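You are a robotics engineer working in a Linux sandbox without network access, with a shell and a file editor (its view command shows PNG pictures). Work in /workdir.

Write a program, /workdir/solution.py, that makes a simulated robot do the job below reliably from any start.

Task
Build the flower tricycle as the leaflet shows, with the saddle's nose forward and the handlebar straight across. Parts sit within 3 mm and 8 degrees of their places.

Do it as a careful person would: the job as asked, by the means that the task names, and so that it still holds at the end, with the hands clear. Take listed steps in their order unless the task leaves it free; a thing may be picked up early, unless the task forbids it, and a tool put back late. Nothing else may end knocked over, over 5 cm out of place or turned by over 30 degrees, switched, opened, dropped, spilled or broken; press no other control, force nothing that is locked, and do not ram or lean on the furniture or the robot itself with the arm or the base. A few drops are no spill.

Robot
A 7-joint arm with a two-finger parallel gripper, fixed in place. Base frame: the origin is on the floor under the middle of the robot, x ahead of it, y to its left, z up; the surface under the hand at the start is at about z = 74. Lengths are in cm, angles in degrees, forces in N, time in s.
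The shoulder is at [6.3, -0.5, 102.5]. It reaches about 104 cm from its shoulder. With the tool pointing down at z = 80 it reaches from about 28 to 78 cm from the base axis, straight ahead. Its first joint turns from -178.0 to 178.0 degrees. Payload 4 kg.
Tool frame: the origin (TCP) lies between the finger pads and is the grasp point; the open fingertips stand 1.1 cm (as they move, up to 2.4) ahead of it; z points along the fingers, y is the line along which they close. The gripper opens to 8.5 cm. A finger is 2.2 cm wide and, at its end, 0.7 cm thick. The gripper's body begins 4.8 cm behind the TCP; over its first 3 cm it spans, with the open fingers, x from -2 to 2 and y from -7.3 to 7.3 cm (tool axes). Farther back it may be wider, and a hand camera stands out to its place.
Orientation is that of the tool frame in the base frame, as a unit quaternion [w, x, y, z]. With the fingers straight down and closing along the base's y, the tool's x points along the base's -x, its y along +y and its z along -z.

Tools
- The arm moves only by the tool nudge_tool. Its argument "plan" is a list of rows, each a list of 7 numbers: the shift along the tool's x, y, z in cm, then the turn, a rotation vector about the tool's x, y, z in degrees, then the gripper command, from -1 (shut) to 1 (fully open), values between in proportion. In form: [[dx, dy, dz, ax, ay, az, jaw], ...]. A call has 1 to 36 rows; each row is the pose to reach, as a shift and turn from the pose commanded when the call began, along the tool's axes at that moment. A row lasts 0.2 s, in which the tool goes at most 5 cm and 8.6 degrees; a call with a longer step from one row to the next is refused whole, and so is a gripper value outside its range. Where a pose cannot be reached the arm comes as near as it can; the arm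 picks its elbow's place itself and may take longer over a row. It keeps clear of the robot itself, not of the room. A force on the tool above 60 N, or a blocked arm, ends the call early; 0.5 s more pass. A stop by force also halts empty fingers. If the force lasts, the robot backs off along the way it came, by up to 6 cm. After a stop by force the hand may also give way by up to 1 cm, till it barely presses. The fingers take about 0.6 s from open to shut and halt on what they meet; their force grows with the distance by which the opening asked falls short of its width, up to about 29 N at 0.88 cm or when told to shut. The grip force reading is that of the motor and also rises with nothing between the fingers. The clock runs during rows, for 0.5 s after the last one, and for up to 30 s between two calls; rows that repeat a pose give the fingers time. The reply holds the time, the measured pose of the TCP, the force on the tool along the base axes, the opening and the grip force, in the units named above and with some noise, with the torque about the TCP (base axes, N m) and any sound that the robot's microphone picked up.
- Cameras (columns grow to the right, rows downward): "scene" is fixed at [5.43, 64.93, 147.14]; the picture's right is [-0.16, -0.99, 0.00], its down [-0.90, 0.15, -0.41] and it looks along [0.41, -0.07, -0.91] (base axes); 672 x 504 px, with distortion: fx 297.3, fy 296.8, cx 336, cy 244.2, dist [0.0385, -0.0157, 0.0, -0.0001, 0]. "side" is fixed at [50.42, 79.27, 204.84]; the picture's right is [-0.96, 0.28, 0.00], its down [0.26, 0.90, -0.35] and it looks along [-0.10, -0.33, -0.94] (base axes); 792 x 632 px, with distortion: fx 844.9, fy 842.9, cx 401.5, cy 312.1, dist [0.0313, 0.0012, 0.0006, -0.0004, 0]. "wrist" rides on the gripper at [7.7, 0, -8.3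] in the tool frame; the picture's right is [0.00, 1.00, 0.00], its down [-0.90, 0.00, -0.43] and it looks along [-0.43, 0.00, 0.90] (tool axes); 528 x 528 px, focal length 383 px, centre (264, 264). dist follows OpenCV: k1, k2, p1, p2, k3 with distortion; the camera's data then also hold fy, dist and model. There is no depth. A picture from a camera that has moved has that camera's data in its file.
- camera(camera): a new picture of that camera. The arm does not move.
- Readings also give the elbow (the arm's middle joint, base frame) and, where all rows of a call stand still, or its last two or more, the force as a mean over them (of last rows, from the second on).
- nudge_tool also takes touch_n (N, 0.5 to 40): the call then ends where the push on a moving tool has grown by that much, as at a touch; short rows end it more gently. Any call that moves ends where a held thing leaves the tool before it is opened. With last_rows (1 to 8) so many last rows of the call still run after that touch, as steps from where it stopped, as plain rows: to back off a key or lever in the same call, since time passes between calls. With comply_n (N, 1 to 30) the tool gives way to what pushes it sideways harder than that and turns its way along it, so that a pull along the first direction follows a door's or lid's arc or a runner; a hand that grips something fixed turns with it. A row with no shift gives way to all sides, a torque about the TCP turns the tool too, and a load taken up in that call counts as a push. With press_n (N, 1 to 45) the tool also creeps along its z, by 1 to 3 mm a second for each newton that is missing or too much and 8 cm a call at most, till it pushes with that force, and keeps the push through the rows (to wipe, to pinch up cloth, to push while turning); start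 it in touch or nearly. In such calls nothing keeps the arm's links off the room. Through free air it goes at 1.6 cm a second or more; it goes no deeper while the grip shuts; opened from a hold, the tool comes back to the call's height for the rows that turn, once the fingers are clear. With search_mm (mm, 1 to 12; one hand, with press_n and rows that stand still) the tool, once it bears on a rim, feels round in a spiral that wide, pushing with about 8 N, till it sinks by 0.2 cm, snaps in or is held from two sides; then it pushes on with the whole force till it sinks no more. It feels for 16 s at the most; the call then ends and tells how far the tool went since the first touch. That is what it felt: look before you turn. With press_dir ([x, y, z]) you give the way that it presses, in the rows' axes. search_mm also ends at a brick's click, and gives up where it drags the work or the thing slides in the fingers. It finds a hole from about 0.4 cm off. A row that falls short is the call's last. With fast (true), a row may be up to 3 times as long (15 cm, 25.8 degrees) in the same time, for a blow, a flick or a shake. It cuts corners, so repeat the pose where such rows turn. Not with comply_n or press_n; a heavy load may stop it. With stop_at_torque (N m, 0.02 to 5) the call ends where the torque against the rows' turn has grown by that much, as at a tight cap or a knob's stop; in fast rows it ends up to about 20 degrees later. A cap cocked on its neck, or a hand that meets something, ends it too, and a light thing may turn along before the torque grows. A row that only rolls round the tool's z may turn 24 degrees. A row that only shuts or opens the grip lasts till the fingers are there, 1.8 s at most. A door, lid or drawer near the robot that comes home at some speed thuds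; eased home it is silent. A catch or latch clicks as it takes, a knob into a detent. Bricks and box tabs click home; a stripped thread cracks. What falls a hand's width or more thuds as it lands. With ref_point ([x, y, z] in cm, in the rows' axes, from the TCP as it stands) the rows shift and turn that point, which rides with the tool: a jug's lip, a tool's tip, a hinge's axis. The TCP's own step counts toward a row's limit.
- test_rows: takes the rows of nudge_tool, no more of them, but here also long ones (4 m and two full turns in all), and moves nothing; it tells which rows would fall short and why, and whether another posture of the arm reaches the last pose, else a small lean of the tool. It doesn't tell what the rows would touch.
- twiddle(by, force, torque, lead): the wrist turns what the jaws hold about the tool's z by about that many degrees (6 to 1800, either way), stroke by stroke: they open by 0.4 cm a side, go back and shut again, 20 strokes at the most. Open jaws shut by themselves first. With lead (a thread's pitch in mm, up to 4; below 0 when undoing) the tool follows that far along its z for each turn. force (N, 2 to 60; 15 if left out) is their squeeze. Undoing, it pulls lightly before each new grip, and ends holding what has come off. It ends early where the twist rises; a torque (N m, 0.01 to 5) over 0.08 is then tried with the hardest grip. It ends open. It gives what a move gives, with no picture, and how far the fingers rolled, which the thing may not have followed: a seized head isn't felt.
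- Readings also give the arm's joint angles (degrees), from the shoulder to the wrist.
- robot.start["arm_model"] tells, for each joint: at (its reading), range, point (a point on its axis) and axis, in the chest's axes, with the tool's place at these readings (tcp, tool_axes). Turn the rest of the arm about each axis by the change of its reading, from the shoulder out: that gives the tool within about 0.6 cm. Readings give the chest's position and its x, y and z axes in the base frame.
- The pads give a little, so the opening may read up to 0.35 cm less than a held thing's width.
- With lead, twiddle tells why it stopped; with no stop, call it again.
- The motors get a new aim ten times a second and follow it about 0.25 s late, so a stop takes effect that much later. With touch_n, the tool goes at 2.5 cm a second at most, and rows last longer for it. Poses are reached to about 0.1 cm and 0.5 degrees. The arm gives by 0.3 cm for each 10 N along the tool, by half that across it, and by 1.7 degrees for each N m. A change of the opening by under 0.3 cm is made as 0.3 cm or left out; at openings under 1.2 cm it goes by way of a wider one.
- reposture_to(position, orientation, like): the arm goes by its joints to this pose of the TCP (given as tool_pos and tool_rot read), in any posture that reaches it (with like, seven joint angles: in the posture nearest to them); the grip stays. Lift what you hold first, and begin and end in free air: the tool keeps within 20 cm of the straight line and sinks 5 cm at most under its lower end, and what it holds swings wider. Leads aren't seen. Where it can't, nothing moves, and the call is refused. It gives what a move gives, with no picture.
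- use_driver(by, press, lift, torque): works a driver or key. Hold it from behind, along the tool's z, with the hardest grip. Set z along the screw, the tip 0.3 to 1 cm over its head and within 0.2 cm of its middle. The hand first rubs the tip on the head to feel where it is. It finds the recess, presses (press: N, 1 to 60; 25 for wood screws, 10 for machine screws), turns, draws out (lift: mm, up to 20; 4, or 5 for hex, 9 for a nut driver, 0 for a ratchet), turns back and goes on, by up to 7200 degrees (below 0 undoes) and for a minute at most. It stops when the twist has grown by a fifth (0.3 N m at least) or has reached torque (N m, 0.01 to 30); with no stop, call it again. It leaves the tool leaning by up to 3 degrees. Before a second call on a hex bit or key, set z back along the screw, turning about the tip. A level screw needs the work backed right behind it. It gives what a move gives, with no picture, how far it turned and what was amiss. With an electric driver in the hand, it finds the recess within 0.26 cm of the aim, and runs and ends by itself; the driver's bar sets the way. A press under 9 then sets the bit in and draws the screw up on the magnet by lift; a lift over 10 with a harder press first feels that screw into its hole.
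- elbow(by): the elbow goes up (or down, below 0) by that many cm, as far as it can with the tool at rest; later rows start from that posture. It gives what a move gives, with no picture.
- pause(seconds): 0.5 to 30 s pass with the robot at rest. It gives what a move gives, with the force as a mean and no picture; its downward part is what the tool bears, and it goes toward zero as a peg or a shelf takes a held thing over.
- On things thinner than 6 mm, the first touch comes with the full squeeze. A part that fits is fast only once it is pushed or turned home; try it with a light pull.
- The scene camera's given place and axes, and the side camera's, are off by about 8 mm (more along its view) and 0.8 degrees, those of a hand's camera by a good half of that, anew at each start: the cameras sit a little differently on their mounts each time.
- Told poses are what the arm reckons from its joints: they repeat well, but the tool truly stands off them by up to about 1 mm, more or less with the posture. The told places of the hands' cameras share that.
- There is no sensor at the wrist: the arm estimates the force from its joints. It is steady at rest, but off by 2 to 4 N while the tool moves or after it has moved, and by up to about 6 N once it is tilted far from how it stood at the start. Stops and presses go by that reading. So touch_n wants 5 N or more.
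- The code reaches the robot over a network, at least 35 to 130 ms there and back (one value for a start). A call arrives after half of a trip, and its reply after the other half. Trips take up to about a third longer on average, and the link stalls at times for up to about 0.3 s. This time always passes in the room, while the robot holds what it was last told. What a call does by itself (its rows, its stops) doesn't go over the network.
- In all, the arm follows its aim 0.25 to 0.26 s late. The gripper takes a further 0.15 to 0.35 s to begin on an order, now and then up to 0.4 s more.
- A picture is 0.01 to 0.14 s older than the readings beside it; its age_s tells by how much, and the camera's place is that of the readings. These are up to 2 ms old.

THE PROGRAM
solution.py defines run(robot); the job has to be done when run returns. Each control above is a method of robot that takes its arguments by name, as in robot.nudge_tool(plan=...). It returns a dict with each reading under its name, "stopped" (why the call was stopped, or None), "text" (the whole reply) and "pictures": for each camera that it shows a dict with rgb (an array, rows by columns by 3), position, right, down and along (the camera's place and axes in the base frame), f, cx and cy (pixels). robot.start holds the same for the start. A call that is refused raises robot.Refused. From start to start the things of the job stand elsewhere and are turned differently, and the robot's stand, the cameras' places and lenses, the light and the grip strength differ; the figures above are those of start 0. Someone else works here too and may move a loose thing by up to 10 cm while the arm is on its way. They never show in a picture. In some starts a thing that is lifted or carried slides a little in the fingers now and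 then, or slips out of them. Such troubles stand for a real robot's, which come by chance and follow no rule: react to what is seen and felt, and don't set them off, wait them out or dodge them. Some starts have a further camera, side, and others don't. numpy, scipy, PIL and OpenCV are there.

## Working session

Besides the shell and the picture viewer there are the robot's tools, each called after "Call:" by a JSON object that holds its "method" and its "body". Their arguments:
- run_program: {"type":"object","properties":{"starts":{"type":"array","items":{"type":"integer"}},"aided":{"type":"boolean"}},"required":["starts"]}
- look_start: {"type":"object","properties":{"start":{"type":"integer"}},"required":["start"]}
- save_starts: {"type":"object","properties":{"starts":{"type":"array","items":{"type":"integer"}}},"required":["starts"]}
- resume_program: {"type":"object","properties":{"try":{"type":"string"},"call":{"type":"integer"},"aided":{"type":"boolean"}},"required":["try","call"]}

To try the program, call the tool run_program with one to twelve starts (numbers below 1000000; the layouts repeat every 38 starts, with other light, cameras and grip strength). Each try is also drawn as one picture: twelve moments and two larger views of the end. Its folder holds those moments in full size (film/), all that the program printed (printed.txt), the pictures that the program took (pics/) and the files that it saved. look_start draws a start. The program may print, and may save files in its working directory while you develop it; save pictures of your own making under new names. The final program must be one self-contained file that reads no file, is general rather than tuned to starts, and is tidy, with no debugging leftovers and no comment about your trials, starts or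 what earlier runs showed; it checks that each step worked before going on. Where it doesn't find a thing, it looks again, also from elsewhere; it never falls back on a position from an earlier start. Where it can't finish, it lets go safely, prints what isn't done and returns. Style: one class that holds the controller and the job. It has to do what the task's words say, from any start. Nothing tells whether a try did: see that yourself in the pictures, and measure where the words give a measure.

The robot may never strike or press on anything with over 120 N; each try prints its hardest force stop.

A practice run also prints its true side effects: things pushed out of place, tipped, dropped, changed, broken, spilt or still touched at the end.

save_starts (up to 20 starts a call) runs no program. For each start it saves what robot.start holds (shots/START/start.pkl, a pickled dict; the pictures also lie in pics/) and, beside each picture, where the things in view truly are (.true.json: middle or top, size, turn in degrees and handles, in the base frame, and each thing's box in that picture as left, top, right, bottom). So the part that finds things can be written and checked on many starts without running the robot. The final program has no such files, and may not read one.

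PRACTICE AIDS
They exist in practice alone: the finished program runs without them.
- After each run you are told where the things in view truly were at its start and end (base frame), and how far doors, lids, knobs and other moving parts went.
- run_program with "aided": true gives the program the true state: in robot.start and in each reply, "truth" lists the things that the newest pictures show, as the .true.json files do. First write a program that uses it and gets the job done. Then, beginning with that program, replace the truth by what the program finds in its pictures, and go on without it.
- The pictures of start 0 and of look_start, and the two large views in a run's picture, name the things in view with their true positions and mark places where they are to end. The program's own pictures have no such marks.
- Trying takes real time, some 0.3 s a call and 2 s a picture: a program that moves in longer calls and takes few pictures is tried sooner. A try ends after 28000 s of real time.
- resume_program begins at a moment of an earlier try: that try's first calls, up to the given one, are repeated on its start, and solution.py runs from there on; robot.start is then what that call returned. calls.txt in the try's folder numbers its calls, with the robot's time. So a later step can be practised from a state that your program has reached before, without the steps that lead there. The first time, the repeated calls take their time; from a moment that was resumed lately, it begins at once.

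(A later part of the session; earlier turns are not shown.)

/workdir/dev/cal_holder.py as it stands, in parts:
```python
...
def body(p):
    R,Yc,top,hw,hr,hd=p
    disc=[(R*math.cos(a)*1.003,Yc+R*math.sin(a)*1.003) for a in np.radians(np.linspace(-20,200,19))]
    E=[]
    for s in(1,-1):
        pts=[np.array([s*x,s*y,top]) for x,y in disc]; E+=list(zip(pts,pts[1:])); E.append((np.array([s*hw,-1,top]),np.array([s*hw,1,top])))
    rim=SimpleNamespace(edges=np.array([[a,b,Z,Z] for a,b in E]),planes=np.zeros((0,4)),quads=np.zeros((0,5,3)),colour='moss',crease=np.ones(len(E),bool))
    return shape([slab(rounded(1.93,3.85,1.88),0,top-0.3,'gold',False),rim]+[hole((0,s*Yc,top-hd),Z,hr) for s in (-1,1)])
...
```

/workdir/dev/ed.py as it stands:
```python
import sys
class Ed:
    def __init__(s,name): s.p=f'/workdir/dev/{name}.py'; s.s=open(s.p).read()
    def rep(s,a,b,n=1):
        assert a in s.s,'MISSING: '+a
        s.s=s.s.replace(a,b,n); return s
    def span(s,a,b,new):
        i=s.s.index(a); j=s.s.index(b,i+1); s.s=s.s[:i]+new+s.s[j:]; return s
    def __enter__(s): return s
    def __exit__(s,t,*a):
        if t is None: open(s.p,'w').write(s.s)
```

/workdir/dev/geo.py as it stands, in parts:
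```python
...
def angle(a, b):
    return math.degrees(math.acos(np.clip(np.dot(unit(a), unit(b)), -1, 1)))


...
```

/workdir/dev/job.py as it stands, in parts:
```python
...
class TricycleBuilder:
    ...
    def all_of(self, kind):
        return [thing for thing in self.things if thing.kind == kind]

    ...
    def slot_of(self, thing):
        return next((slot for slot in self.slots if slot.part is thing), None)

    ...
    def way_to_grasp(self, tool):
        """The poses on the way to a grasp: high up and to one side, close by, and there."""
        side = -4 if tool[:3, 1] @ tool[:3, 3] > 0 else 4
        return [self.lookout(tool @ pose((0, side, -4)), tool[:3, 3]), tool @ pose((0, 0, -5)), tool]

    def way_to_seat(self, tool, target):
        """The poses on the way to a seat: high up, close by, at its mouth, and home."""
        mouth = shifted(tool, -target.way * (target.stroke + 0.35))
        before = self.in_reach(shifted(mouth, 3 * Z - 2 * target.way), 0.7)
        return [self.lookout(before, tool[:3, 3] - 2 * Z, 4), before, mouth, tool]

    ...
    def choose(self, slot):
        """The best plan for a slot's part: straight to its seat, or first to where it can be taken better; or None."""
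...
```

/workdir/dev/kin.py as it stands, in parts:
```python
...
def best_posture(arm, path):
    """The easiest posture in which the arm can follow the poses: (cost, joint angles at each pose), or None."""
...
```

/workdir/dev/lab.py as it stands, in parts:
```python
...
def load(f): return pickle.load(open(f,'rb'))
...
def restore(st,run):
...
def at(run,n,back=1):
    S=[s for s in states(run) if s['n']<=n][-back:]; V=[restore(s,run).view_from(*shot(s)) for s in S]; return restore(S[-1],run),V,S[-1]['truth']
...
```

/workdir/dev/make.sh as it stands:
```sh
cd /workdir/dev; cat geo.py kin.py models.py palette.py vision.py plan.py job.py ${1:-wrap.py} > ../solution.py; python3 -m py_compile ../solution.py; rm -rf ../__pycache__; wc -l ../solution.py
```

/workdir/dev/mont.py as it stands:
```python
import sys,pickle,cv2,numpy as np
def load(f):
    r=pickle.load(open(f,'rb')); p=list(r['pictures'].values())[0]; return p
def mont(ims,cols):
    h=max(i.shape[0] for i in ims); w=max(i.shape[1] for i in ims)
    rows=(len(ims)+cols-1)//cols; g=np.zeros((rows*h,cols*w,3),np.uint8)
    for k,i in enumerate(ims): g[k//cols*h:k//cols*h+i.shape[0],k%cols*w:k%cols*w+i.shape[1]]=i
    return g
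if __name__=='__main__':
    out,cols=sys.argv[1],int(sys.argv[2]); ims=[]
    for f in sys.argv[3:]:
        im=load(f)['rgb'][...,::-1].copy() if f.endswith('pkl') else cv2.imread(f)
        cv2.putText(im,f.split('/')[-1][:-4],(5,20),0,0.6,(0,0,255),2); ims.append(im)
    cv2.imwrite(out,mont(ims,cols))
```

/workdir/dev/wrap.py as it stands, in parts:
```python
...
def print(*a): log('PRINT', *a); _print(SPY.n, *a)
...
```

Call:
{"method": "run_program", "body": {"starts": [245,1010,1033,1024,1003,1001,1037,1039], "aided": true}}

```text
start 245: the program ran to its end; ended at 661 s after 374 calls; force stops 0; side effects: none; picture: runs/036_start245/film.png
truly, at the start (base frame, cm): tricycle frame middle [32.1, 39.1, 80.5], turned 27.0 degrees; coiled paper wheel middle [9.7, 46.1, 79.1], turned -19.0 degrees; coiled paper wheel middle [11.9, 52.3, 79.1], turned -19.0 degrees; coiled paper wheel middle [13.7, 58.5, 79.1], turned -19.0 degrees; red linchpin middle [61.3, 11.0, 76.7], turned 64.0 degrees; orange paper rose middle [58.9, -5.0, 76.2], turned -16.0 degrees; red linchpin middle [64.6, 29.6, 74.8], turned 90.0 degrees; orange paper rose middle [71.2, 36.5, 76.2], turned 8.0 degrees; black saddle middle [55.0, 0.1, 75.2], turned -142.0 degrees; gold handlebar middle [67.5, 16.4, 77.5], turned -44.0 degrees; blue-headed axle middle [40.1, 19.7, 76.1], turned -55.0 degrees; woven flower holder middle [48.6, 1.7, 75.7], turned 83.0 degrees; pin block middle [59.8, 18.3, 75.2], turned -44.0 degrees; axle rest middle [39.6, 19.4, 75.1], turned -55.0 degrees
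truly, at the end (base frame, cm): tricycle frame middle [32.1, 39.1, 80.5], turned 27.0 degrees; coiled paper wheel middle [21.8, 40.1, 80.1], turned 27.0 degrees; coiled paper wheel middle [39.8, 43.1, 79.9], turned 27.0 degrees; coiled paper wheel middle [26.7, 30.3, 80.1], turned 26.0 degrees; red linchpin middle [20.9, 42.1, 80.9], turned 102.0 degrees; orange paper rose middle [23.4, 36.9, 85.5], turned 4.0 degrees; red linchpin middle [27.5, 28.4, 80.9], turned -171.0 degrees; orange paper rose middle [25.1, 33.4, 85.5], turned -173.0 degrees; black saddle middle [30.4, 38.2, 84.7], turned 25.0 degrees; gold handlebar middle [34.6, 40.4, 88.1], turned -153.0 degrees; blue-headed axle middle [40.3, 42.1, 79.9], turned 27.0 degrees; woven flower holder middle [24.2, 35.2, 83.6], turned -153.0 degrees; wheel stand middle [11.7, 52.3, 75.0], turned -19.0 degrees; axle rest middle [39.6, 19.4, 75.1], turned -55.0 degrees; leaflet middle [57.1, 60.7, 87.3], turned -41.0 degrees
374 The tricycle is built.

start 1010: the program ran to its end; ended at 948 s after 469 calls; force stops 0; side effects: none; picture: runs/036_start1010/film.png
truly, at the start (base frame, cm): tricycle frame middle [34.9, 35.8, 80.5], turned -15.0 degrees; coiled paper wheel middle [16.8, 53.7, 79.1], turned -56.0 degrees; coiled paper wheel middle [22.2, 57.3, 79.1], turned -56.0 degrees; coiled paper wheel middle [27.5, 61.2, 79.1], turned -56.0 degrees; red linchpin middle [49.4, 4.1, 74.8], turned -151.0 degrees; orange paper rose middle [47.9, 54.2, 76.2], turned 29.0 degrees; red linchpin middle [59.1, 43.7, 74.8], turned 166.0 degrees; orange paper rose middle [56.8, -2.5, 76.2], turned -86.0 degrees; black saddle middle [83.2, 15.0, 75.2], turned -4.0 degrees; gold handlebar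 middle [71.6, 18.9, 77.5], turned -45.0 degrees; blue-headed axle middle [49.1, 16.6, 76.1], turned -67.0 degrees; woven flower holder middle [59.1, 6.8, 75.7], turned -55.0 degrees; axle rest middle [48.6, 16.4, 75.1], turned -67.0 degrees; pin block middle [64.0, 20.9, 75.2], turned -45.0 degrees
truly, at the end (base frame, cm): tricycle frame middle [34.8, 35.8, 80.5], turned -14.0 degrees; coiled paper wheel middle [25.0, 32.6, 80.1], turned -14.0 degrees; coiled paper wheel middle [27.6, 43.2, 80.1], turned -14.0 degrees; coiled paper wheel middle [43.3, 33.7, 79.9], turned -14.0 degrees; red linchpin middle [28.3, 45.3, 80.9], turned -119.0 degrees; orange paper rose middle [26.7, 39.7, 85.5], turned -176.0 degrees; red linchpin middle [24.4, 30.6, 80.9], turned -149.0 degrees; orange paper rose middle [25.8, 35.9, 85.5], turned -51.0 degrees; black saddle middle [33.0, 36.2, 84.7], turned -14.0 degrees; gold handlebar middle [37.6, 35.1, 88.1], turned -14.0 degrees; blue-headed axle middle [43.0, 32.6, 79.9], turned -14.0 degrees; woven flower holder middle [26.3, 37.9, 83.6], turned -14.0 degrees; wheel stand middle [22.2, 57.5, 75.0], turned -56.0 degrees; axle rest middle [48.6, 16.4, 75.1], turned -67.0 degrees; leaflet middle [57.5, 64.4, 87.3], turned -43.0 degrees
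144 right linchpin: the pin lies otherwise than planned for
150 right linchpin: the pin lies otherwise than planned for
154 right linchpin: the pin lies otherwise than planned for
169 right linchpin: the fingers did not close on the pin
236 front wheel: the wheel left the fingers
469 The tricycle is built.

start 1033: the program ran to its end; ended at 748 s after 419 calls; force stops 0; side effects: none; picture: runs/036_start1033/film.png
truly, at the start (base frame, cm): tricycle frame middle [34.0, 46.8, 80.5], turned 52.0 degrees; coiled paper wheel middle [8.7, 53.4, 79.1], turned -58.0 degrees; coiled paper wheel middle [14.2, 56.8, 79.1], turned -58.0 degrees; coiled paper wheel middle [19.5, 60.6, 79.1], turned -58.0 degrees; red linchpin middle [59.7, 9.1, 74.8], turned -118.0 degrees; orange paper rose middle [65.1, 24.7, 76.2], turned -50.0 degrees; red linchpin middle [50.4, 2.6, 74.8], turned 90.0 degrees; orange paper rose middle [70.6, 12.0, 76.2], turned 178.0 degrees; black saddle middle [62.5, 18.2, 75.2], turned -12.0 degrees; gold handlebar middle [59.6, 28.9, 77.5], turned -48.0 degrees; blue-headed axle middle [45.1, 20.0, 76.1], turned -62.0 degrees; woven flower holder middle [49.2, 13.6, 75.7], turned -37.0 degrees; axle rest middle [44.6, 19.7, 75.1], turned -62.0 degrees; pin block middle [52.1, 31.2, 75.2], turned -48.0 degrees
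truly, at the end (base frame, cm): tricycle frame middle [34.0, 46.8, 80.5], turned 52.0 degrees; coiled paper wheel middle [39.3, 53.7, 79.9], turned -128.0 degrees; coiled paper wheel middle [24.3, 43.3, 80.1], turned -128.0 degrees; coiled paper wheel middle [32.8, 36.5, 80.1], turned -128.0 degrees; red linchpin middle [22.5, 44.6, 80.9], turned -161.0 degrees; orange paper rose middle [27.1, 41.1, 85.5], turned 167.0 degrees; red linchpin middle [34.6, 35.3, 80.9], turned -82.0 degrees; orange paper rose middle [30.2, 38.7, 85.5], turned -117.0 degrees; black saddle middle [32.9, 45.3, 84.7], turned 53.0 degrees; gold handlebar middle [35.7, 49.1, 88.1], turned -128.0 degrees; blue-headed axle middle [40.2, 53.0, 79.9], turned 52.0 degrees; woven flower holder middle [28.6, 39.9, 83.6], turned 52.0 degrees; wheel stand middle [14.1, 57.0, 75.0], turned -58.0 degrees; pin block middle [52.1, 31.2, 75.2], turned -48.0 degrees; leaflet middle [56.8, 69.7, 87.3], turned -46.0 degrees; axle rest middle [44.6, 19.8, 75.1], turned -62.0 degrees
205 front wheel: the wheel did not go in
376 saddle: the saddle did not go in
419 The tricycle is built.

start 1024: the program ran to its end; ended at 858 s after 429 calls; force stops 0; side effects: none; picture: runs/036_start1024/film.png
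truly, at the start (base frame, cm): tricycle frame middle [40.8, 37.2, 80.5], turned 136.0 degrees; coiled paper wheel middle [22.6, 54.7, 79.1], turned -58.0 degrees; coiled paper wheel middle [28.1, 58.2, 79.1], turned -58.0 degrees; coiled paper wheel middle [33.5, 61.8, 79.1], turned -58.0 degrees; red linchpin middle [33.8, 15.7, 74.8], turned 39.0 degrees; orange paper rose middle [61.5, 5.1, 76.2], turned -51.0 degrees; red linchpin middle [74.6, 21.9, 74.8], turned 64.0 degrees; orange paper rose middle [87.2, 29.6, 76.2], turned 67.0 degrees; black saddle middle [62.7, 31.4, 75.2], turned -141.0 degrees; gold handlebar middle [76.1, 14.1, 77.5], turned -47.0 degrees; blue-headed axle middle [51.0, 10.8, 76.1], turned -77.0 degrees; woven flower holder middle [59.2, -3.6, 75.7], turned -150.0 degrees; axle rest middle [50.5, 10.7, 75.1], turned -77.0 degrees; pin block middle [68.6, 16.3, 75.2], turned -47.0 degrees
truly, at the end (base frame, cm): tricycle frame middle [40.8, 37.2, 80.5], turned 136.0 degrees; coiled paper wheel middle [34.5, 43.2, 79.9], turned -44.0 degrees; coiled paper wheel middle [43.3, 27.2, 80.1], turned -44.0 degrees; coiled paper wheel middle [50.9, 35.0, 80.1], turned -44.0 degrees; red linchpin middle [41.7, 25.7, 80.9], turned 61.0 degrees; orange paper rose middle [45.8, 29.6, 85.5], turned -178.0 degrees; red linchpin middle [52.3, 36.6, 80.9], turned 46.0 degrees; orange paper rose middle [48.4, 32.5, 85.5], turned 97.0 degrees; black saddle middle [42.1, 35.9, 84.7], turned 136.0 degrees; gold handlebar middle [38.7, 39.1, 88.1], turned -44.0 degrees; blue-headed axle middle [35.2, 44.0, 79.9], turned 136.0 degrees; woven flower holder middle [47.1, 31.0, 83.6], turned 136.0 degrees; wheel stand middle [28.0, 58.3, 75.0], turned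 -58.0 degrees; leaflet middle [60.4, 64.3, 87.3], turned -50.0 degrees; axle rest middle [50.5, 10.7, 75.1], turned -77.0 degrees; pin block middle [68.6, 16.3, 75.2], turned -46.0 degrees
294 left rose: the rose is no longer between the fingers
429 The tricycle is built.

start 1003: the program ran to its end; ended at 1483 s after 608 calls; force stops 0; side effects: none; picture: runs/036_start1003/film.png
truly, at the start (base frame, cm): tricycle frame middle [44.6, -1.5, 80.5], turned -89.0 degrees; coiled paper wheel middle [36.8, 24.7, 79.1], turned -103.0 degrees; coiled paper wheel middle [43.2, 23.3, 79.1], turned -103.0 degrees; coiled paper wheel middle [49.6, 22.1, 79.1], turned -103.0 degrees; red linchpin middle [32.7, 2.0, 74.8], turned 39.0 degrees; orange paper rose middle [59.4, 7.7, 76.2], turned 9.0 degrees; red linchpin middle [36.3, -30.4, 74.8], turned 44.0 degrees; orange paper rose middle [27.3, -28.8, 76.2], turned 65.0 degrees; black saddle middle [57.8, -48.0, 75.2], turned -70.0 degrees; gold handlebar middle [53.1, -37.3, 77.5], turned -97.0 degrees; blue-headed axle middle [34.7, -21.2, 76.1], turned -86.0 degrees; woven flower holder middle [32.6, -43.2, 75.7], turned -164.0 degrees; axle rest middle [34.1, -21.2, 75.1], turned -86.0 degrees; pin block middle [49.9, -30.0, 75.2], turned -97.0 degrees; leaflet middle [79.4, 4.8, 87.3], turned -89.0 degrees; wheel stand middle [43.2, 23.4, 75.0], turned -103.0 degrees
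truly, at the end (base frame, cm): tricycle frame middle [44.6, -1.5, 80.5], turned -89.0 degrees; coiled paper wheel middle [44.8, -10.2, 79.9], turned 91.0 degrees; coiled paper wheel middle [39.0, 7.2, 80.1], turned -89.0 degrees; coiled paper wheel middle [49.9, 7.3, 80.1], turned -89.0 degrees; red linchpin middle [36.8, 7.1, 80.9], turned 122.0 degrees; orange paper rose middle [46.4, 7.3, 85.5], turned 18.0 degrees; red linchpin middle [52.0, 7.5, 80.9], turned 138.0 degrees; orange paper rose middle [42.4, 7.3, 85.5], turned 17.0 degrees; black saddle middle [44.5, 0.4, 84.7], turned -89.0 degrees; gold handlebar middle [44.6, -4.3, 88.1], turned -89.0 degrees; blue-headed axle middle [43.7, -10.2, 79.9], turned -89.0 degrees; woven flower holder middle [44.4, 7.3, 83.6], turned -89.0 degrees; wheel stand middle [43.2, 23.4, 75.0], turned -103.0 degrees; leaflet middle [79.4, 4.8, 87.3], turned -89.0 degrees; axle rest middle [34.1, -21.2, 75.1], turned -86.0 degrees
188 right linchpin: the pin left the fingers
196 right linchpin: the pin lies otherwise than planned for
202 right linchpin: the pin lies otherwise than planned for
210 right linchpin: the pin lies otherwise than planned for
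218 right linchpin: a pose is out of reach
224 right linchpin: a pose is out of reach
230 right linchpin: a pose is out of reach
236 right linchpin: a pose is out of reach
242 right linchpin: a pose is out of reach
248 right linchpin: a pose is out of reach
254 right linchpin: a pose is out of reach
608 The tricycle is built.

start 1001: the program ran to its end; ended at 1008 s after 489 calls; force stops 0; side effects: none; picture: runs/036_start1001/film.png
truly, at the start (base frame, cm): tricycle frame middle [45.1, -7.4, 80.5], turned -81.0 degrees; coiled paper wheel middle [31.9, 19.4, 79.1], turned -72.0 degrees; coiled paper wheel middle [38.1, 21.4, 79.1], turned -72.0 degrees; coiled paper wheel middle [44.2, 23.7, 79.1], turned -72.0 degrees; red linchpin middle [24.4, -12.7, 74.8], turned -169.0 degrees; orange paper rose middle [66.2, -39.9, 76.2], turned 137.0 degrees; red linchpin middle [26.0, -38.3, 74.8], turned 153.0 degrees; orange paper rose middle [31.7, -47.8, 76.2], turned -58.0 degrees; black saddle middle [28.1, -23.9, 76.1], turned 37.0 degrees; gold handlebar middle [56.1, -44.8, 77.5], turned -89.0 degrees; blue-headed axle middle [30.2, -30.0, 76.1], turned -99.0 degrees; woven flower holder middle [32.8, -38.7, 75.7], turned 180.0 degrees; leaflet middle [75.4, -13.8, 87.3], turned -86.0 degrees; pin block middle [52.0, -38.1, 75.2], turned -89.0 degrees; axle rest middle [29.6, -29.9, 75.1], turned -99.0 degrees
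truly, at the end (base frame, cm): tricycle frame middle [45.1, -7.4, 80.5], turned -81.0 degrees; coiled paper wheel middle [46.6, -16.0, 79.9], turned 99.0 degrees; coiled paper wheel middle [38.3, 0.4, 80.1], turned -81.0 degrees; coiled paper wheel middle [49.1, 2.1, 80.1], turned -81.0 degrees; red linchpin middle [36.2, 0.1, 80.9], turned -34.0 degrees; orange paper rose middle [41.8, 1.0, 85.5], turned 24.0 degrees; red linchpin middle [51.2, 2.6, 80.9], turned -172.0 degrees; orange paper rose middle [45.6, 1.6, 85.5], turned 55.0 degrees; black saddle middle [44.8, -5.5, 84.7], turned -81.0 degrees; gold handlebar middle [45.6, -10.2, 88.1], turned -80.0 degrees; blue-headed axle middle [45.5, -16.2, 79.9], turned -81.0 degrees; woven flower holder middle [43.8, 1.3, 83.6], turned 100.0 degrees; wheel stand middle [38.0, 21.5, 75.0], turned -72.0 degrees; leaflet middle [75.4, -13.8, 87.3], turned -86.0 degrees; axle rest middle [29.6, -29.9, 75.1], turned -99.0 degrees
133 right linchpin: the pin left the fingers
143 right linchpin: the pin lies otherwise than planned for
149 right linchpin: the pin lies otherwise than planned for
153 right linchpin: the pin lies otherwise than planned for
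219 front wheel: the wheel left the fingers
489 The tricycle is built.

start 1037: the program ran to its end; ended at 792 s after 428 calls; force stops 0; side effects: none; picture: runs/036_start1037/film.png
truly, at the start (base frame, cm): tricycle frame middle [41.8, 1.2, 80.5], turned -83.0 degrees; coiled paper wheel middle [32.4, 28.8, 79.1], turned -89.0 degrees; coiled paper wheel middle [38.9, 28.9, 79.1], turned -89.0 degrees; coiled paper wheel middle [45.4, 29.3, 79.1], turned -89.0 degrees; red linchpin middle [62.7, -0.1, 74.8], turned -103.0 degrees; orange paper rose middle [34.2, -31.4, 76.2], turned 177.0 degrees; red linchpin middle [44.5, -44.9, 74.8], turned -35.0 degrees; orange paper rose middle [66.6, -22.3, 76.2], turned 147.0 degrees; black saddle middle [60.6, -49.2, 75.2], turned -27.0 degrees; gold handlebar middle [54.0, -37.3, 77.5], turned -90.0 degrees; blue-headed axle middle [31.8, -20.2, 76.1], turned -60.0 degrees; woven flower holder middle [33.3, -39.0, 75.7], turned 36.0 degrees; pin block middle [50.0, -30.5, 75.2], turned -90.0 degrees; axle rest middle [31.4, -20.5, 75.1], turned -60.0 degrees
truly, at the end (base frame, cm): tricycle frame middle [41.8, 1.1, 80.5], turned -83.0 degrees; coiled paper wheel middle [35.3, 9.1, 80.1], turned -83.0 degrees; coiled paper wheel middle [46.2, 10.5, 80.1], turned -83.0 degrees; coiled paper wheel middle [43.0, -7.6, 79.9], turned 97.0 degrees; red linchpin middle [33.3, 8.8, 80.9], turned -128.0 degrees; orange paper rose middle [42.7, 10.0, 85.5], turned 177.0 degrees; red linchpin middle [48.3, 10.7, 80.9], turned -154.0 degrees; orange paper rose middle [38.9, 9.6, 85.5], turned -65.0 degrees; black saddle middle [41.6, 3.0, 84.7], turned -83.0 degrees; gold handlebar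 middle [42.2, -1.7, 88.1], turned -83.0 degrees; blue-headed axle middle [41.9, -7.7, 79.9], turned -83.0 degrees; woven flower holder middle [40.8, 9.8, 83.6], turned 97.0 degrees; wheel stand middle [38.9, 29.0, 75.0], turned -89.0 degrees; leaflet middle [78.0, 4.4, 87.3], turned -94.0 degrees; axle rest middle [31.4, -20.5, 75.1], turned -60.0 degrees
137 right linchpin: the pin is no longer between the fingers
428 The tricycle is built.

start 1039: the program ran to its end; ended at 837 s after 432 calls; force stops 0; side effects: none; picture: runs/036_start1039/film.png
truly, at the start (base frame, cm): tricycle frame middle [45.1, -7.4, 80.5], turned -81.0 degrees; coiled paper wheel middle [31.9, 19.4, 79.1], turned -72.0 degrees; coiled paper wheel middle [38.1, 21.4, 79.1], turned -72.0 degrees; coiled paper wheel middle [44.2, 23.7, 79.1], turned -72.0 degrees; red linchpin middle [24.4, -12.7, 74.8], turned -169.0 degrees; orange paper rose middle [66.2, -40.0, 76.2], turned 137.0 degrees; red linchpin middle [26.0, -38.3, 74.8], turned 153.0 degrees; orange paper rose middle [31.7, -47.8, 76.2], turned -58.0 degrees; black saddle middle [28.1, -23.9, 76.1], turned 37.0 degrees; gold handlebar middle [56.1, -44.9, 77.5], turned -89.0 degrees; blue-headed axle middle [30.1, -30.0, 76.1], turned -99.0 degrees; woven flower holder middle [32.7, -38.7, 75.7], turned 180.0 degrees; axle rest middle [29.6, -29.9, 75.1], turned -99.0 degrees; pin block middle [52.0, -38.1, 75.2], turned -89.0 degrees
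truly, at the end (base frame, cm): tricycle frame middle [45.1, -7.5, 80.5], turned -81.0 degrees; coiled paper wheel middle [46.6, -16.0, 79.9], turned -81.0 degrees; coiled paper wheel middle [38.3, 0.3, 80.1], turned -81.0 degrees; coiled paper wheel middle [49.1, 2.1, 80.1], turned -81.0 degrees; red linchpin middle [36.2, 0.1, 80.9], turned 112.0 degrees; orange paper rose middle [41.8, 1.0, 85.5], turned 84.0 degrees; red linchpin middle [51.3, 2.4, 80.9], turned 178.0 degrees; orange paper rose middle [45.6, 1.6, 85.5], turned 26.0 degrees; black saddle middle [44.8, -5.6, 84.7], turned -81.0 degrees; gold handlebar middle [45.6, -10.2, 88.1], turned -81.0 degrees; blue-headed axle middle [45.5, -16.2, 79.9], turned -81.0 degrees; woven flower holder middle [43.7, 1.3, 83.6], turned 99.0 degrees; wheel stand middle [38.0, 21.5, 75.0], turned -72.0 degrees; leaflet middle [75.4, -13.8, 87.3], turned -87.0 degrees; axle rest middle [29.6, -29.9, 75.1], turned -99.0 degrees
432 The tricycle is built.
```

```bash
cd /workdir; sh dev/L 036_start1003 176 300 170 | grep -v " nud \| glance" | cut -c1-150 | head -90
```

```text
177 MOUNTED head tube 1 True [0.02,-0.01,-0.06,0.21] err [-0.05,0.08,-0.05] tilt 0/1
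179 MOUNTED head tube 2 True [0.02,-0.04,0.03,1.19] err [-0.09,0.07,0.04] tilt 1/1
183 LOW 17 17 17 16 16 16 16 16 16 16 16 15 14 13 12 12 12 12 12 11 11 11 11 10 10 10 10 11 11 11 12 12 12 13 13 13 13 13 13 14 14 14 14 14 14 14 14 1
188 PRINT right linchpin: the pin left the fingers
190 rep 0 [32.73,-0.79,107.64] F[-1.1,-0.2,-1.9] w 0.55 0.1 [ -1 -26 0 126 0 53 0]
193 rep 0 [27.75,-1.64,96.05] F[-0.9,-0.3,-0.2] w 8.51 0.0 [ -6 -6 -3 130 1 56 -77]
194 EXAMINED pin [28.08,0.04,74.83] err [-0.05,0.02,0.03] tilt 90/90 settled True cpu 0
194 PLAN right linchpin to head tube cost 9.3 w 1.58 -15 75 cpu 1
195 rep 0 [30.92,-4.22,95.67] F[-1.0,0.9,-1.9] w 8.51 0.0 [ -9 8 -1 117 1 67 4]
196 locate pin 1 moved [0.81,-0.04,-0.0,-0.0,-0.02,-0.0] err [-0.14,0.07,0.03] tilt 90/90
196 PRINT right linchpin: the pin lies otherwise than planned for
197 rep 0 [29.49,-1.76,96.09] F[-0.8,-0.6,-1.2] w 8.51 0.0 [ -4 -4 -1 127 2 56 -78]
198 EXAMINED pin [29.71,-0.11,74.83] err [-0.02,0.07,0.03] tilt 90/90 settled True cpu 0
198 PLAN right linchpin to head tube cost 10.0 w 1.58 -7 83 cpu 0
199 rep 0 [32.01,-4.31,95.6] F[-1.6,0.9,-0.7] w 8.51 0.2 [ -8 6 1 119 1 62 4]
200 locate pin 1 moved [0.29,-0.02,0.0,-0.0,-0.02,-0.17] err [-0.63,0.05,0.03] tilt 90/90
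202 locate pin 2 moved [0.47,-0.06,-0.0,0.0,0.0,-0.35] err [-0.46,0.09,0.03] tilt 90/90
202 PRINT right linchpin: the pin lies otherwise than planned for
204 rep 0 [31.63,-2.03,96.07] F[-1.5,1.5,-0.7] w 2.69 0.0 [ -1 -1 2 125 2 56 -78]
206 EXAMINED pin [32.1,-0.33,74.83] err [-0.03,0.05,0.03] tilt 90/90 settled True cpu 0
206 PLAN right linchpin to table cost 14.9 w 1.58 15 0 cpu 9
207 rep 0 [33.25,-5.97,95.77] F[-1.5,0.5,-0.7] w 8.51 0.0 [ -27 6 1 120 -16 61 -147]
208 locate pin 1 moved [1.99,-0.15,-0.0,-0.0,-0.03,-0.7] err [-0.04,-0.0,0.03] tilt 90/90
210 locate pin 2 moved [0.35,-0.02,0.0,0.0,0.01,0.45] err [0.01,0.08,0.03] tilt 90/90
210 PRINT right linchpin: the pin lies otherwise than planned for
212 rep 0 [34.96,-2.27,96.12] F[-1.7,-0.9,-0.9] w 2.69 0.0 [ -3 4 0 120 2 56 -78]
215 rep 0 [36.47,-0.58,96.09] F[-1.2,-0.7,0.3] w 8.51 0.0 [ -6 5 -6 118 1 55 0]
217 rep 0 [35.09,1.25,96.08] F[-0.4,-0.2,-0.9] w 8.51 0.0 [ -4 4 -5 120 -2 56 79]
218 EXAMINED pin [35.38,-0.61,74.85] err [-0.04,0.07,0.05] tilt 90/90 settled True cpu 2
218 PLAN right linchpin to table cost 30.8 w 1.8 8 7 cpu 13
218 PRINT right linchpin: a pose is out of reach
219 rep 0 [35.91,-2.41,96.1] F[-1.7,0.9,-0.9] w 8.51 0.1 [ 3 5 7 119 1 56 -78]
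221 rep 0 [37.43,-0.68,96.03] F[-1.5,-0.5,-0.6] w 8.51 0.0 [ -2 6 0 117 0 55 0]
223 rep 0 [36.03,1.17,96.09] F[-1.0,-0.8,-0.9] w 8.51 0.1 [ 0 5 -1 118 -2 56 79]
224 EXAMINED pin [35.36,-0.61,74.84] err [-0.07,0.07,0.04] tilt 90/90 settled True cpu 2
224 PLAN right linchpin to table cost 36.2 w 1.8 -7 -8 cpu 12
224 PRINT right linchpin: a pose is out of reach
225 rep 0 [35.95,-2.39,96.08] F[-1.5,0.3,-1.1] w 8.51 0.0 [ 2 5 5 119 1 56 -78]
227 rep 0 [37.43,-0.69,96.07] F[-2.3,-0.3,-1.4] w 8.51 0.1 [ -3 6 -2 117 0 55 0]
229 rep 0 [36.02,1.1,96.09] F[-1.5,-1.4,-0.9] w 8.51 0.1 [ -2 5 -3 118 -1 56 79]
230 EXAMINED pin [35.36,-0.61,74.84] err [-0.06,0.07,0.04] tilt 90/90 settled True cpu 2
230 PLAN right linchpin to table cost 36.1 w 1.8 7 7 cpu 14
230 PRINT right linchpin: a pose is out of reach
231 rep 0 [35.89,-2.37,96.08] F[-1.4,-0.2,-0.7] w 8.51 0.0 [ -2 5 2 119 2 56 -78]
233 rep 0 [37.46,-0.71,96.09] F[-2.1,-1.3,-0.9] w 8.51 0.1 [ -6 6 -5 117 1 55 0]
235 rep 0 [35.96,1.12,96.08] F[-0.5,-0.5,-0.8] w 8.51 0.0 [ 0 5 -1 119 -1 56 79]
236 EXAMINED pin [35.36,-0.62,74.84] err [-0.07,0.06,0.04] tilt 90/90 settled True cpu 2
236 PLAN right linchpin to table cost 41.0 w 1.8 -8 -8 cpu 14
236 PRINT right linchpin: a pose is out of reach
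237 rep 0 [35.91,-2.37,96.13] F[-1.6,0.5,-1.7] w 8.51 0.2 [ 1 5 5 119 1 56 -78]
239 rep 0 [37.41,-0.66,96.1] F[-1.8,-0.5,-0.4] w 8.51 0.0 [ -3 6 -2 117 0 55 0]
241 rep 0 [36.02,1.12,96.06] F[-2.0,-0.9,-1.1] w 8.51 0.1 [ -2 5 -3 118 -1 56 79]
242 EXAMINED pin [35.37,-0.62,74.84] err [-0.05,0.06,0.04] tilt 90/90 settled True cpu 2
242 PLAN right linchpin to table cost 41.0 w 1.7 7 8 cpu 13
242 PRINT right linchpin: a pose is out of reach
243 rep 0 [35.9,-2.41,96.06] F[-2.0,-0.4,-0.9] w 8.51 0.0 [ -1 5 3 119 1 56 -78]
245 rep 0 [37.45,-0.71,96.1] F[-1.5,-0.9,-1.1] w 8.51 0.1 [ -5 6 -4 117 0 55 0]
247 rep 0 [36.0,1.07,96.05] F[-0.9,-0.7,0.4] w 8.51 0.1 [ -5 5 -6 118 -1 56 79]
248 EXAMINED pin [35.37,-0.6,74.84] err [-0.05,0.08,0.04] tilt 90/90 settled True cpu 2
248 PLAN right linchpin to table cost 46.0 w 1.8 -8 -8 cpu 12
248 PRINT right linchpin: a pose is out of reach
249 rep 0 [35.88,-2.33,96.06] F[-1.5,0.0,-1.1] w 8.51 0.1 [ -4 5 0 119 2 56 -78]
251 rep 0 [37.46,-0.67,96.11] F[-1.3,-0.8,-1.1] w 8.51 0.1 [ -2 6 -1 117 0 55 0]
253 rep 0 [35.98,1.12,96.1] F[-1.1,-1.1,-0.6] w 8.51 0.1 [ -1 5 -2 118 -1 56 79]
254 EXAMINED pin [35.37,-0.61,74.85] err [-0.06,0.07,0.04] tilt 90/90 settled True cpu 2
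254 PLAN right linchpin to table cost 46.1 w 1.8 8 8 cpu 12
254 PRINT right linchpin: a pose is out of reach
255 rep 0 [35.92,-2.39,96.08] F[-1.4,0.5,0.1] w 8.51 0.0 [ 1 5 4 119 1 56 -78]
257 rep 0 [37.42,-0.71,96.11] F[-1.4,-0.9,-0.3] w 8.51 0.1 [ -4 6 -2 117 0 55 0]
259 rep 0 [36.01,1.1,96.07] F[-1.6,-0.7,-1.3] w 8.51 0.1 [ -2 5 -3 118 -1 56 79]
260 EXAMINED pin [35.37,-0.61,74.84] err [-0.05,0.07,0.04] tilt 90/90 settled True cpu 2
260 PLAN NONE
261 rep 0 [35.87,-2.41,96.05] F[-1.8,0.2,0.3] w 8.51 0.1 [ -2 5 2 119 1 56 -78]
263 rep 0 [37.41,-0.72,96.09] F[-1.9,-0.6,-1.1] w 8.51 0.0 [ -6 6 -5 117 1 55 0]
265 rep 0 [36.01,1.11,96.1] F[-0.9,-1.2,-1.0] w 8.51 0.1 [ 1 5 1 119 -2 56 80]
266 EXAMINED pin [35.36,-0.62,74.83] err [-0.06,0.06,0.03] tilt 90/90 settled True cpu 2
266 PLAN NONE
266 SHOVE pin
267 rep 0 [30.88,-5.59,95.54] F[-0.6,-2.5,-4.3] w 8.51 0.2 [-89 26 -46 122 -22 64 132]
274 rep 0 [30.6,-0.95,91.0] F[-0.6,-0.3,-1.3] w 0.0 26.1 [-42 18 -26 122 -10 58 24]
275 rep 0 [33.58,2.02,96.1] F[-1.2,-0.7,-0.9] w 0.0 25.7 [ -4 2 -10 122 2 56 -80]
278 rep 0 [34.87,3.82,96.07] F[-2.3,-0.2,-1.3] w 8.51 0.0 [ 5 3 -2 121 0 55 -1]
280 rep 0 [33.23,5.51,96.06] F[-0.1,-0.8,-1.9] w 8.51 0.1 [ 4 2 -6 122 -1 56 78]
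281 EXAMINED pin [35.37,1.64,74.84] err [-0.06,-0.04,0.04] tilt 90/90 settled True cpu 2
281 PLAN NONE
282 rep 0 [35.96,-0.07,96.1] F[-1.0,0.1,-1.2] w 8.51 0.1 [ 6 5 6 119 1 56 -79]
284 rep 0 [37.44,1.7,96.07] F[-2.1,-1.2,0.3] w 8.51 0.0 [ 1 6 -2 117 0 55 0]
286 rep 0 [35.88,3.44,96.04] F[-1.1,-0.9,-1.1] w 8.51 0.1 [ 3 5 -2 119 -1 56 78]
287 EXAMINED pin [35.36,1.67,74.84] err [-0.06,-0.01,0.04] tilt 90/90 settled True cpu 2
287 PLAN NONE
```

```bash
cd /workdir; sh dev/S 036_start1003 281 110 | head -24; sed -n '/^def best_posture/,/^def fingertip/p' dev/kin.py; sed -n 1,62p dev/plan.py
```

```text
281 EXAMINED pin [35.37,1.64,74.84] err [-0.06,-0.04,0.04] tilt 90/90 settled True cpu 2
281 PLAN NONE
287 EXAMINED pin [35.36,1.67,74.84] err [-0.06,-0.01,0.04] tilt 90/90 settled True cpu 2
287 PLAN NONE
287 SHOVE pin
303 EXAMINED pin [35.39,-2.05,74.85] err [-0.05,-0.05,0.05] tilt 90/90 settled True cpu 2
303 PLAN right linchpin to table cost 45.4 w 1.7 0 0 cpu 11
311 LOW 10 12 13 14 14 14 14 14 14 13 12 11 10 12 13 13 13 13 13 13 13 13 13 12 11 9 7 6 4 4 6 6 cpu 0.0
322 PLAN right linchpin to head tube cost 7.5 w 1.58 -8 83 cpu 1
332 LOW 4 4 4 4 6 8 10 11 12 13 13 13 13 13 13 13 12 12 11 10 11 13 14 14 14 14 14 14 14 14 13 14 14 15 16 17 
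345 nud 10 {'touch_n': 8} [44.64,-6.34,89.13] e[-0.0,-0.02,0.16] F[0.6,-2.3,1.4] w 1.56 33.0 
349 MOUNTED head tube 1 True [0.01,-0.0,-0.01,0.37] err [0.03,-0.12,0.11] tilt 0/6
349 PLAN right linchpin to right linchpin cost 2.0 w 1.58 0 0 cpu 5
354 MOUNTED head tube 1 True [-0.09,-0.05,-0.11,4.41] err [-0.02,0.0,0.01] tilt 4/6
356 MOUNTED head tube 2 True [-0.08,-0.05,-0.09,4.73] err [-0.03,-0.01,0.03] tilt 5/6
360 LOW 17 17 17 17 17 17 17 17 17 17 17 16 14 13 12 12 12 12 12 11 11 11 10 10 10 10 10 11 11 11 12 12 12 13 
380 nud 9 {'touch_n': 8} [36.5,7.13,83.94] e[0.0,-0.04,0.24] F[-0.9,-0.8,1.6] w 1.61 33.9 stopped in row 9: TO
384 MOUNTED right linchpin 1 True [0.08,-0.01,-0.05,4.05] err [-0.02,-0.03,-0.02] tilt 4/6
384 PLAN front wheel to front wheel cost 2.4 w 1.46 0 0 cpu 2
394 LOW 6 6 6 8 10 11 13 13 14 14 14 14 14 14 14 14 15 16 16 16 16 16 14 16 16 16 16 cpu 0.0
409 nud 11 {'touch_n': 8} [44.69,-10.12,84.27] e[-0.04,0.0,0.3] F[-1.3,1.1,1.2] w 1.4 30.7 stopped in row 11: 
413 MOUNTED front wheel 1 True [0.03,-0.02,0.09,1.09] err [0.09,-0.01,0.14] tilt 91/90
413 PLAN front axle to front axle cost 2.8 w 1.99 0 15 cpu 2
423 LOW 6 6 6 6 5 4 4 6 8 8 cpu 0.0
def best_posture(arm, path):
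    """The easiest posture in which the arm can follow the poses: (cost, joint angles at each pose), or None."""
    swivels = np.arange(-60.0, 61, 10)
    found = [postures(arm, T, swivels) for T in path]
    if any(f is None for f in found):
        return None
    q = np.array([f[0] for f in found])
    room = np.minimum(q - arm.limits[:, 0], arm.limits[:, 1] - q).min(0)
    cost = (np.abs(swivels)[:, None] / 30) ** 2 + (np.maximum(0, 1 - room / [25, 20, 25, 20, 35, 15, 25]) ** 2).sum(-1) * 5
    cost += np.maximum(0, 1 - np.abs(q[..., 5]).min(0) / 25) ** 2 * 4 + (np.abs(q[..., 4]).max(0) / 120) ** 2
    cost += (np.abs(q[..., 2]).max(0) / 150) ** 2
    cost += np.maximum(0, 1 - q[..., 3].min(0) / 35) ** 2 * 6 + (q[..., 5].min(0) < 0) * 9
    if len(path) > 1:
        leap = np.abs(np.diff(q, axis=0))[..., 3:].max((0, 3))
        cost += np.where(leap > 70, np.inf, (leap / 50) ** 2)
    beside = np.min([mast_room(arm.shoulder, f[1], f[2]) for f in found], 0)
    cost += np.where(beside < 0, np.inf, np.maximum(0, 1 - beside / 4) ** 2 * 3)[:, None]
    cost[room.min(-1) < 4] = np.inf
    cost[np.array([f[1][:, 2] for f in found]).min(0) < arm.shoulder[2] + 3] = np.inf
    k = np.unravel_index(cost.argmin(), cost.shape)
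    return (cost[k], q[:, k[0], k[1]]) if np.isfinite(cost[k]) else None


def tool_at(arm, joints):
    """The tool's pose and the elbow's place for these joint angles."""
    q = np.asarray(joints, float)
    upper = turn(Z * q[0]) @ turn(Y * q[1]) @ turn(-Z * q[2])
    fore = upper @ turn(Y * q[3])
    hand = fore @ turn(-Z * q[4]) @ turn(Y * q[5]) @ turn(-Z * q[6])
    elbow = arm.shoulder + arm.upper * upper[:, 2]
    return pose(elbow + arm.fore * fore[:, 2] + arm.hand * hand[:, 2], hand * [-1, -1, 1]), elbow


def tool_of(reading):
    w, x, y, z = reading['tool_rot']
    return pose(reading['tool_pos'], Rotation.from_quat([x, y, z, w]).as_matrix())


def fingertip(opening):


# ---------------------------------------------------------------- grasps

STAND = [(16, z) for z in range(72, 93, 2)] + [(12, 94), (9, 97)]  # radii and heights of the robot's own stand
SPARE = 1.1  # how much wider than the part the jaws stand as they go round it


def levelled(body, T):
    """For a round part, the same pose spun about its axis so that its y is level."""
    if not body.round or abs(T[2, 2]) > 0.99:
        return T
    return pose(T[:3, 3], axes_from(T[:3, 2], Z))


@functools.cache
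def hand_corners(width):
    corners = corners_of(hand_boxes(width, min(width + SPARE, 8.5)))
    corners = corners[ConvexHull(corners).vertices]
    return np.column_stack([corners, np.ones(len(corners))])


def height_of(tools, width):
    """The height of the hand's lowest point, for tool poses [..., 4, 4]."""
    return (tools[..., 2, :] @ hand_corners(width).T).min(-1)


def tilt_cost(tools, width, table):
    """The cost of the hand's tilt, more where the camera gets low; endless where the hand would touch the table."""
    tilt = np.degrees(np.arccos(np.clip(-tools[..., 2, 2], -1, 1)))
    cost = (tilt / 45) ** 2 + (np.maximum(0, -tools[..., 2, 0] - 0.55) / 0.2) ** 2
    return np.where((height_of(tools, width) > table + 0.1) & (tilt < 96), cost, np.inf)


def carrying_cost(start, tools):
    """The cost of how far the hand has to go and to turn from one pose to each of the others."""
    turning = (3 - (tools[:, :3, :3] * start[:3, :3]).sum((1, 2))) / 4
    return 0.6 * turning + np.linalg.norm(tools[:, :3, 3] - start[:3, 3], axis=1) / 60


def blindness(grasp, length):
    """The cost of a grasp in which the camera looks down the part's axis, so that its head hides the peg."""
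    return 6 * np.clip((48 - angle(apply(grasp, CAMERA_PLACE) + length * Z, Z)) / 25, 0, 1)


def pinches_of(body, T):
    """Grips on the outermost points of a part that lies at T, or of its head; they serve only to move it aside."""
    grips = []
    for points, way in itertools.product((body.corners, body.corners[body.corners[:, 2] > 0.72]), range(0, 180, 10)):
        closing = heading(way) @ T[:3, :3]
        along = points @ closing
        ends = np.array([points[np.abs(along - end) < 0.03].mean(0) for end in (along.min(), along.max())])
        skew = angle(ends[1] - ends[0], closing)
        if skew < 25 and np.ptp(along) < 7.5:
            grips.append(SimpleNamespace(middle=ends.mean(0), closing=closing, width=round(np.ptp(along), 1),
                                         patch=ends - ends.mean(0), cost=7 + skew / 5, floors=()))
    return grips


def grasps_of(body, T, table, pinches):
    """The ways to take a part that lies at T: [(cost, tool pose in the part's frame, width)], cheapest first."""
    found = []
```

```bash
cd /workdir/dev; export OMP_NUM_THREADS=1 OPENBLAS_NUM_THREADS=1; python3 - <<'E'
from ed import Ed
with Ed('job') as e:
    e.rep("""        pinches = body.is_part and not target.slot
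""","""        def reachable(grasp, tool):
            return all(best_posture(self.arm, way)
                       for way in [self.way_to_seat(tool, target)] + [self.way_to_grasp(T @ grasp)] * (not held))

        pinches = body.is_part and not target.slot
""")
    e.rep("""                if total < limit:
                    best = SimpleNamespace(cost=total""","""                if total < limit and reachable(grasp, tools[k]):
                    best = SimpleNamespace(cost=total""")
    e.rep("patience = 18","patience = 24")
E
cat > t42.py <<'E'
exec(open('/workdir/dev/lab.py').read())
run='036_start1003'
M=[]
with open(f'/workdir/runs/{run}/marks.pk','rb') as f:
    while True:
        try: M.append(pickle.load(f))
        except EOFError: break
b,V,tr=at(run,218); pin=[p for p in b.all_of('pin') if not b.slot_of(p)][0]
S=[s for s in M if s['n']==218][0]; b=restore(S,run); b.spurned=[]
slot=next(s for s in b.steps if not s.part); t=time.time(); p=b.choose(slot); print(slot.name,p and (p.cost,p.width,p.target.slot,(p.lying@p.grasp)[:3,3],angle((p.lying@p.grasp)[:3,2],-Z)),time.time()-t)
for S in M[:3]+M[-4:]:
    b=restore(S,run); slot=next((s for s in b.steps if not s.part),None)
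    if slot: t=time.time(); p=b.choose(slot); print(slot.name,p and round(p.cost,1),round(time.time()-t,1))
E
python3 t42.py
```

```text
right linchpin None 17.70843482017517
left rear wheel 3.3 20.6
right rear wheel 4.0 23.3
left linchpin 7.3 0.8
saddle 9.4 22.5
saddle 8.7 0.8
saddle 1.6 1.1
handlebar 0.8 0.1
```

```bash
cd /workdir; grep PLAN runs/036_start1003/log.txt | head -3 | cut -c1-100; grep PLAN runs/036_start1003/log.txt | tail -4 | cut -c1-100; grep -h "END cpu" runs/036*/log.txt; sh dev/S 036_start1033 0 150 | grep -B3 -A3 "did not go"; sh dev/L 036_start1033 194 204 150 | grep -v " nud "
```

```text
19 52 PLAN left rear wheel to left rear wheel cost 3.3 w 1.46 -8 38 cpu 22
44 128 PLAN right rear wheel to right rear wheel cost 4.0 w 1.46 0 30 cpu 25
70 192 PLAN left linchpin to head tube cost 7.3 w 1.58 -8 83 cpu 1
509 1292 PLAN saddle to table cost 9.4 w 4.31 8 7 cpu 28
527 1352 PLAN saddle to head tube cost 8.7 w 4.31 -15 75 cpu 1
554 1392 PLAN saddle to saddle cost 1.6 w 3.1 0 -1 cpu 1
581 1433 PLAN handlebar to handlebar cost 0.8 w 1.18 0 0 cpu 0
489 1008 END cpu 374
608 1483 END cpu 468
469 948 END cpu 218
429 858 END cpu 196
419 748 END cpu 197
428 792 END cpu 193
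432 837 END cpu 279
374 661 END cpu 165
181 PLAN front wheel to front wheel cost 2.6 w 1.46 0 0 cpu 2
191 LOW 6 6 6 6 6 6 6 5 5 5 7 7 9 11 13 14 16 16 16 16 16 16 16 cpu 0.0
203 nud 11 {'touch_n': 8} [39.37,53.77,86.34] e[0.01,0.04,2.47] F[0.0,-1.3,1.7] w 1.41 27.2 stopped in row 5: TOUCH
205 PRINT front wheel: the wheel did not go in
205 PLAN front wheel to front wheel cost 0.1 w 1.46 1 -1 cpu 0
205 LOW 15 15 15 15 15 15 cpu 0.0
214 nud 11 {'touch_n': 8} [39.41,53.76,86.25] e[-0.03,-0.02,2.26] F[0.0,-1.7,-0.3] w 1.41 27.7 stopped in row 5: TOUCH
--
361 MOUNTED head tube 2 True [-0.0,0.06,0.05,1.69] err [0.0,0.05,0.02] tilt 2/0
365 LOW 16 16 16 16 16 16 cpu 0.0
374 nud 10 {'touch_n': 8} [32.15,44.37,89.13] e[0.06,-0.03,2.05] F[0.8,-1.8,-0.7] w 3.12 29.8 stopped in row 5: TOUCH
376 PRINT saddle: the saddle did not go in
376 PLAN saddle to saddle cost 0.0 w 3.1 2 1 cpu 0
376 LOW 14 14 14 14 16 16 cpu 0.0
385 nud 10 {'touch_n': 8} [32.19,44.4,87.42] e[0.03,-0.07,0.29] F[0.8,-3.0,0.7] w 3.12 29.2 stopped in row 10: TOUCH
195 glance
197 locate frame 1 moved [-0.05,-0.01,-0.01,0.2,-0.22,0.14] err [-0.05,0.06,0.03] tilt 0/0
197 grip wheel [-0.03,0.04,-0.01,-0.76,0.12,0.02] err [-0.01,0.04,0.08] tilt 91/90
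199 locate frame 2 moved [-0.03,-0.02,-0.01,-0.32,0.12,-0.13] err [-0.08,0.04,0.02] tilt 0/0
199 grip wheel [-0.01,-0.0,0.01,-0.01,-0.01,0.09] err [0.02,-0.05,0.07] tilt 90/89
201 locate frame 3 moved [0.01,0.0,-0.0,-0.28,0.08,-0.01] err [-0.07,0.04,0.02] tilt 1/0
201 grip wheel [-0.01,-0.0,0.0,-0.01,0.22,-0.01] err [0.04,-0.04,0.0] tilt 90/89
204 locate frame 1 moved [0.01,-0.0,0.0,0.22,0.11,0.04] err [-0.05,0.04,0.02] tilt 0/0
204 grip wheel [0.04,-0.01,-0.03,0.33,0.02,0.24] err [-0.01,0.02,0.1] tilt 90/89
```

```bash
cd /workdir; sh dev/make.sh
```

```text
2381 ../solution.py
```

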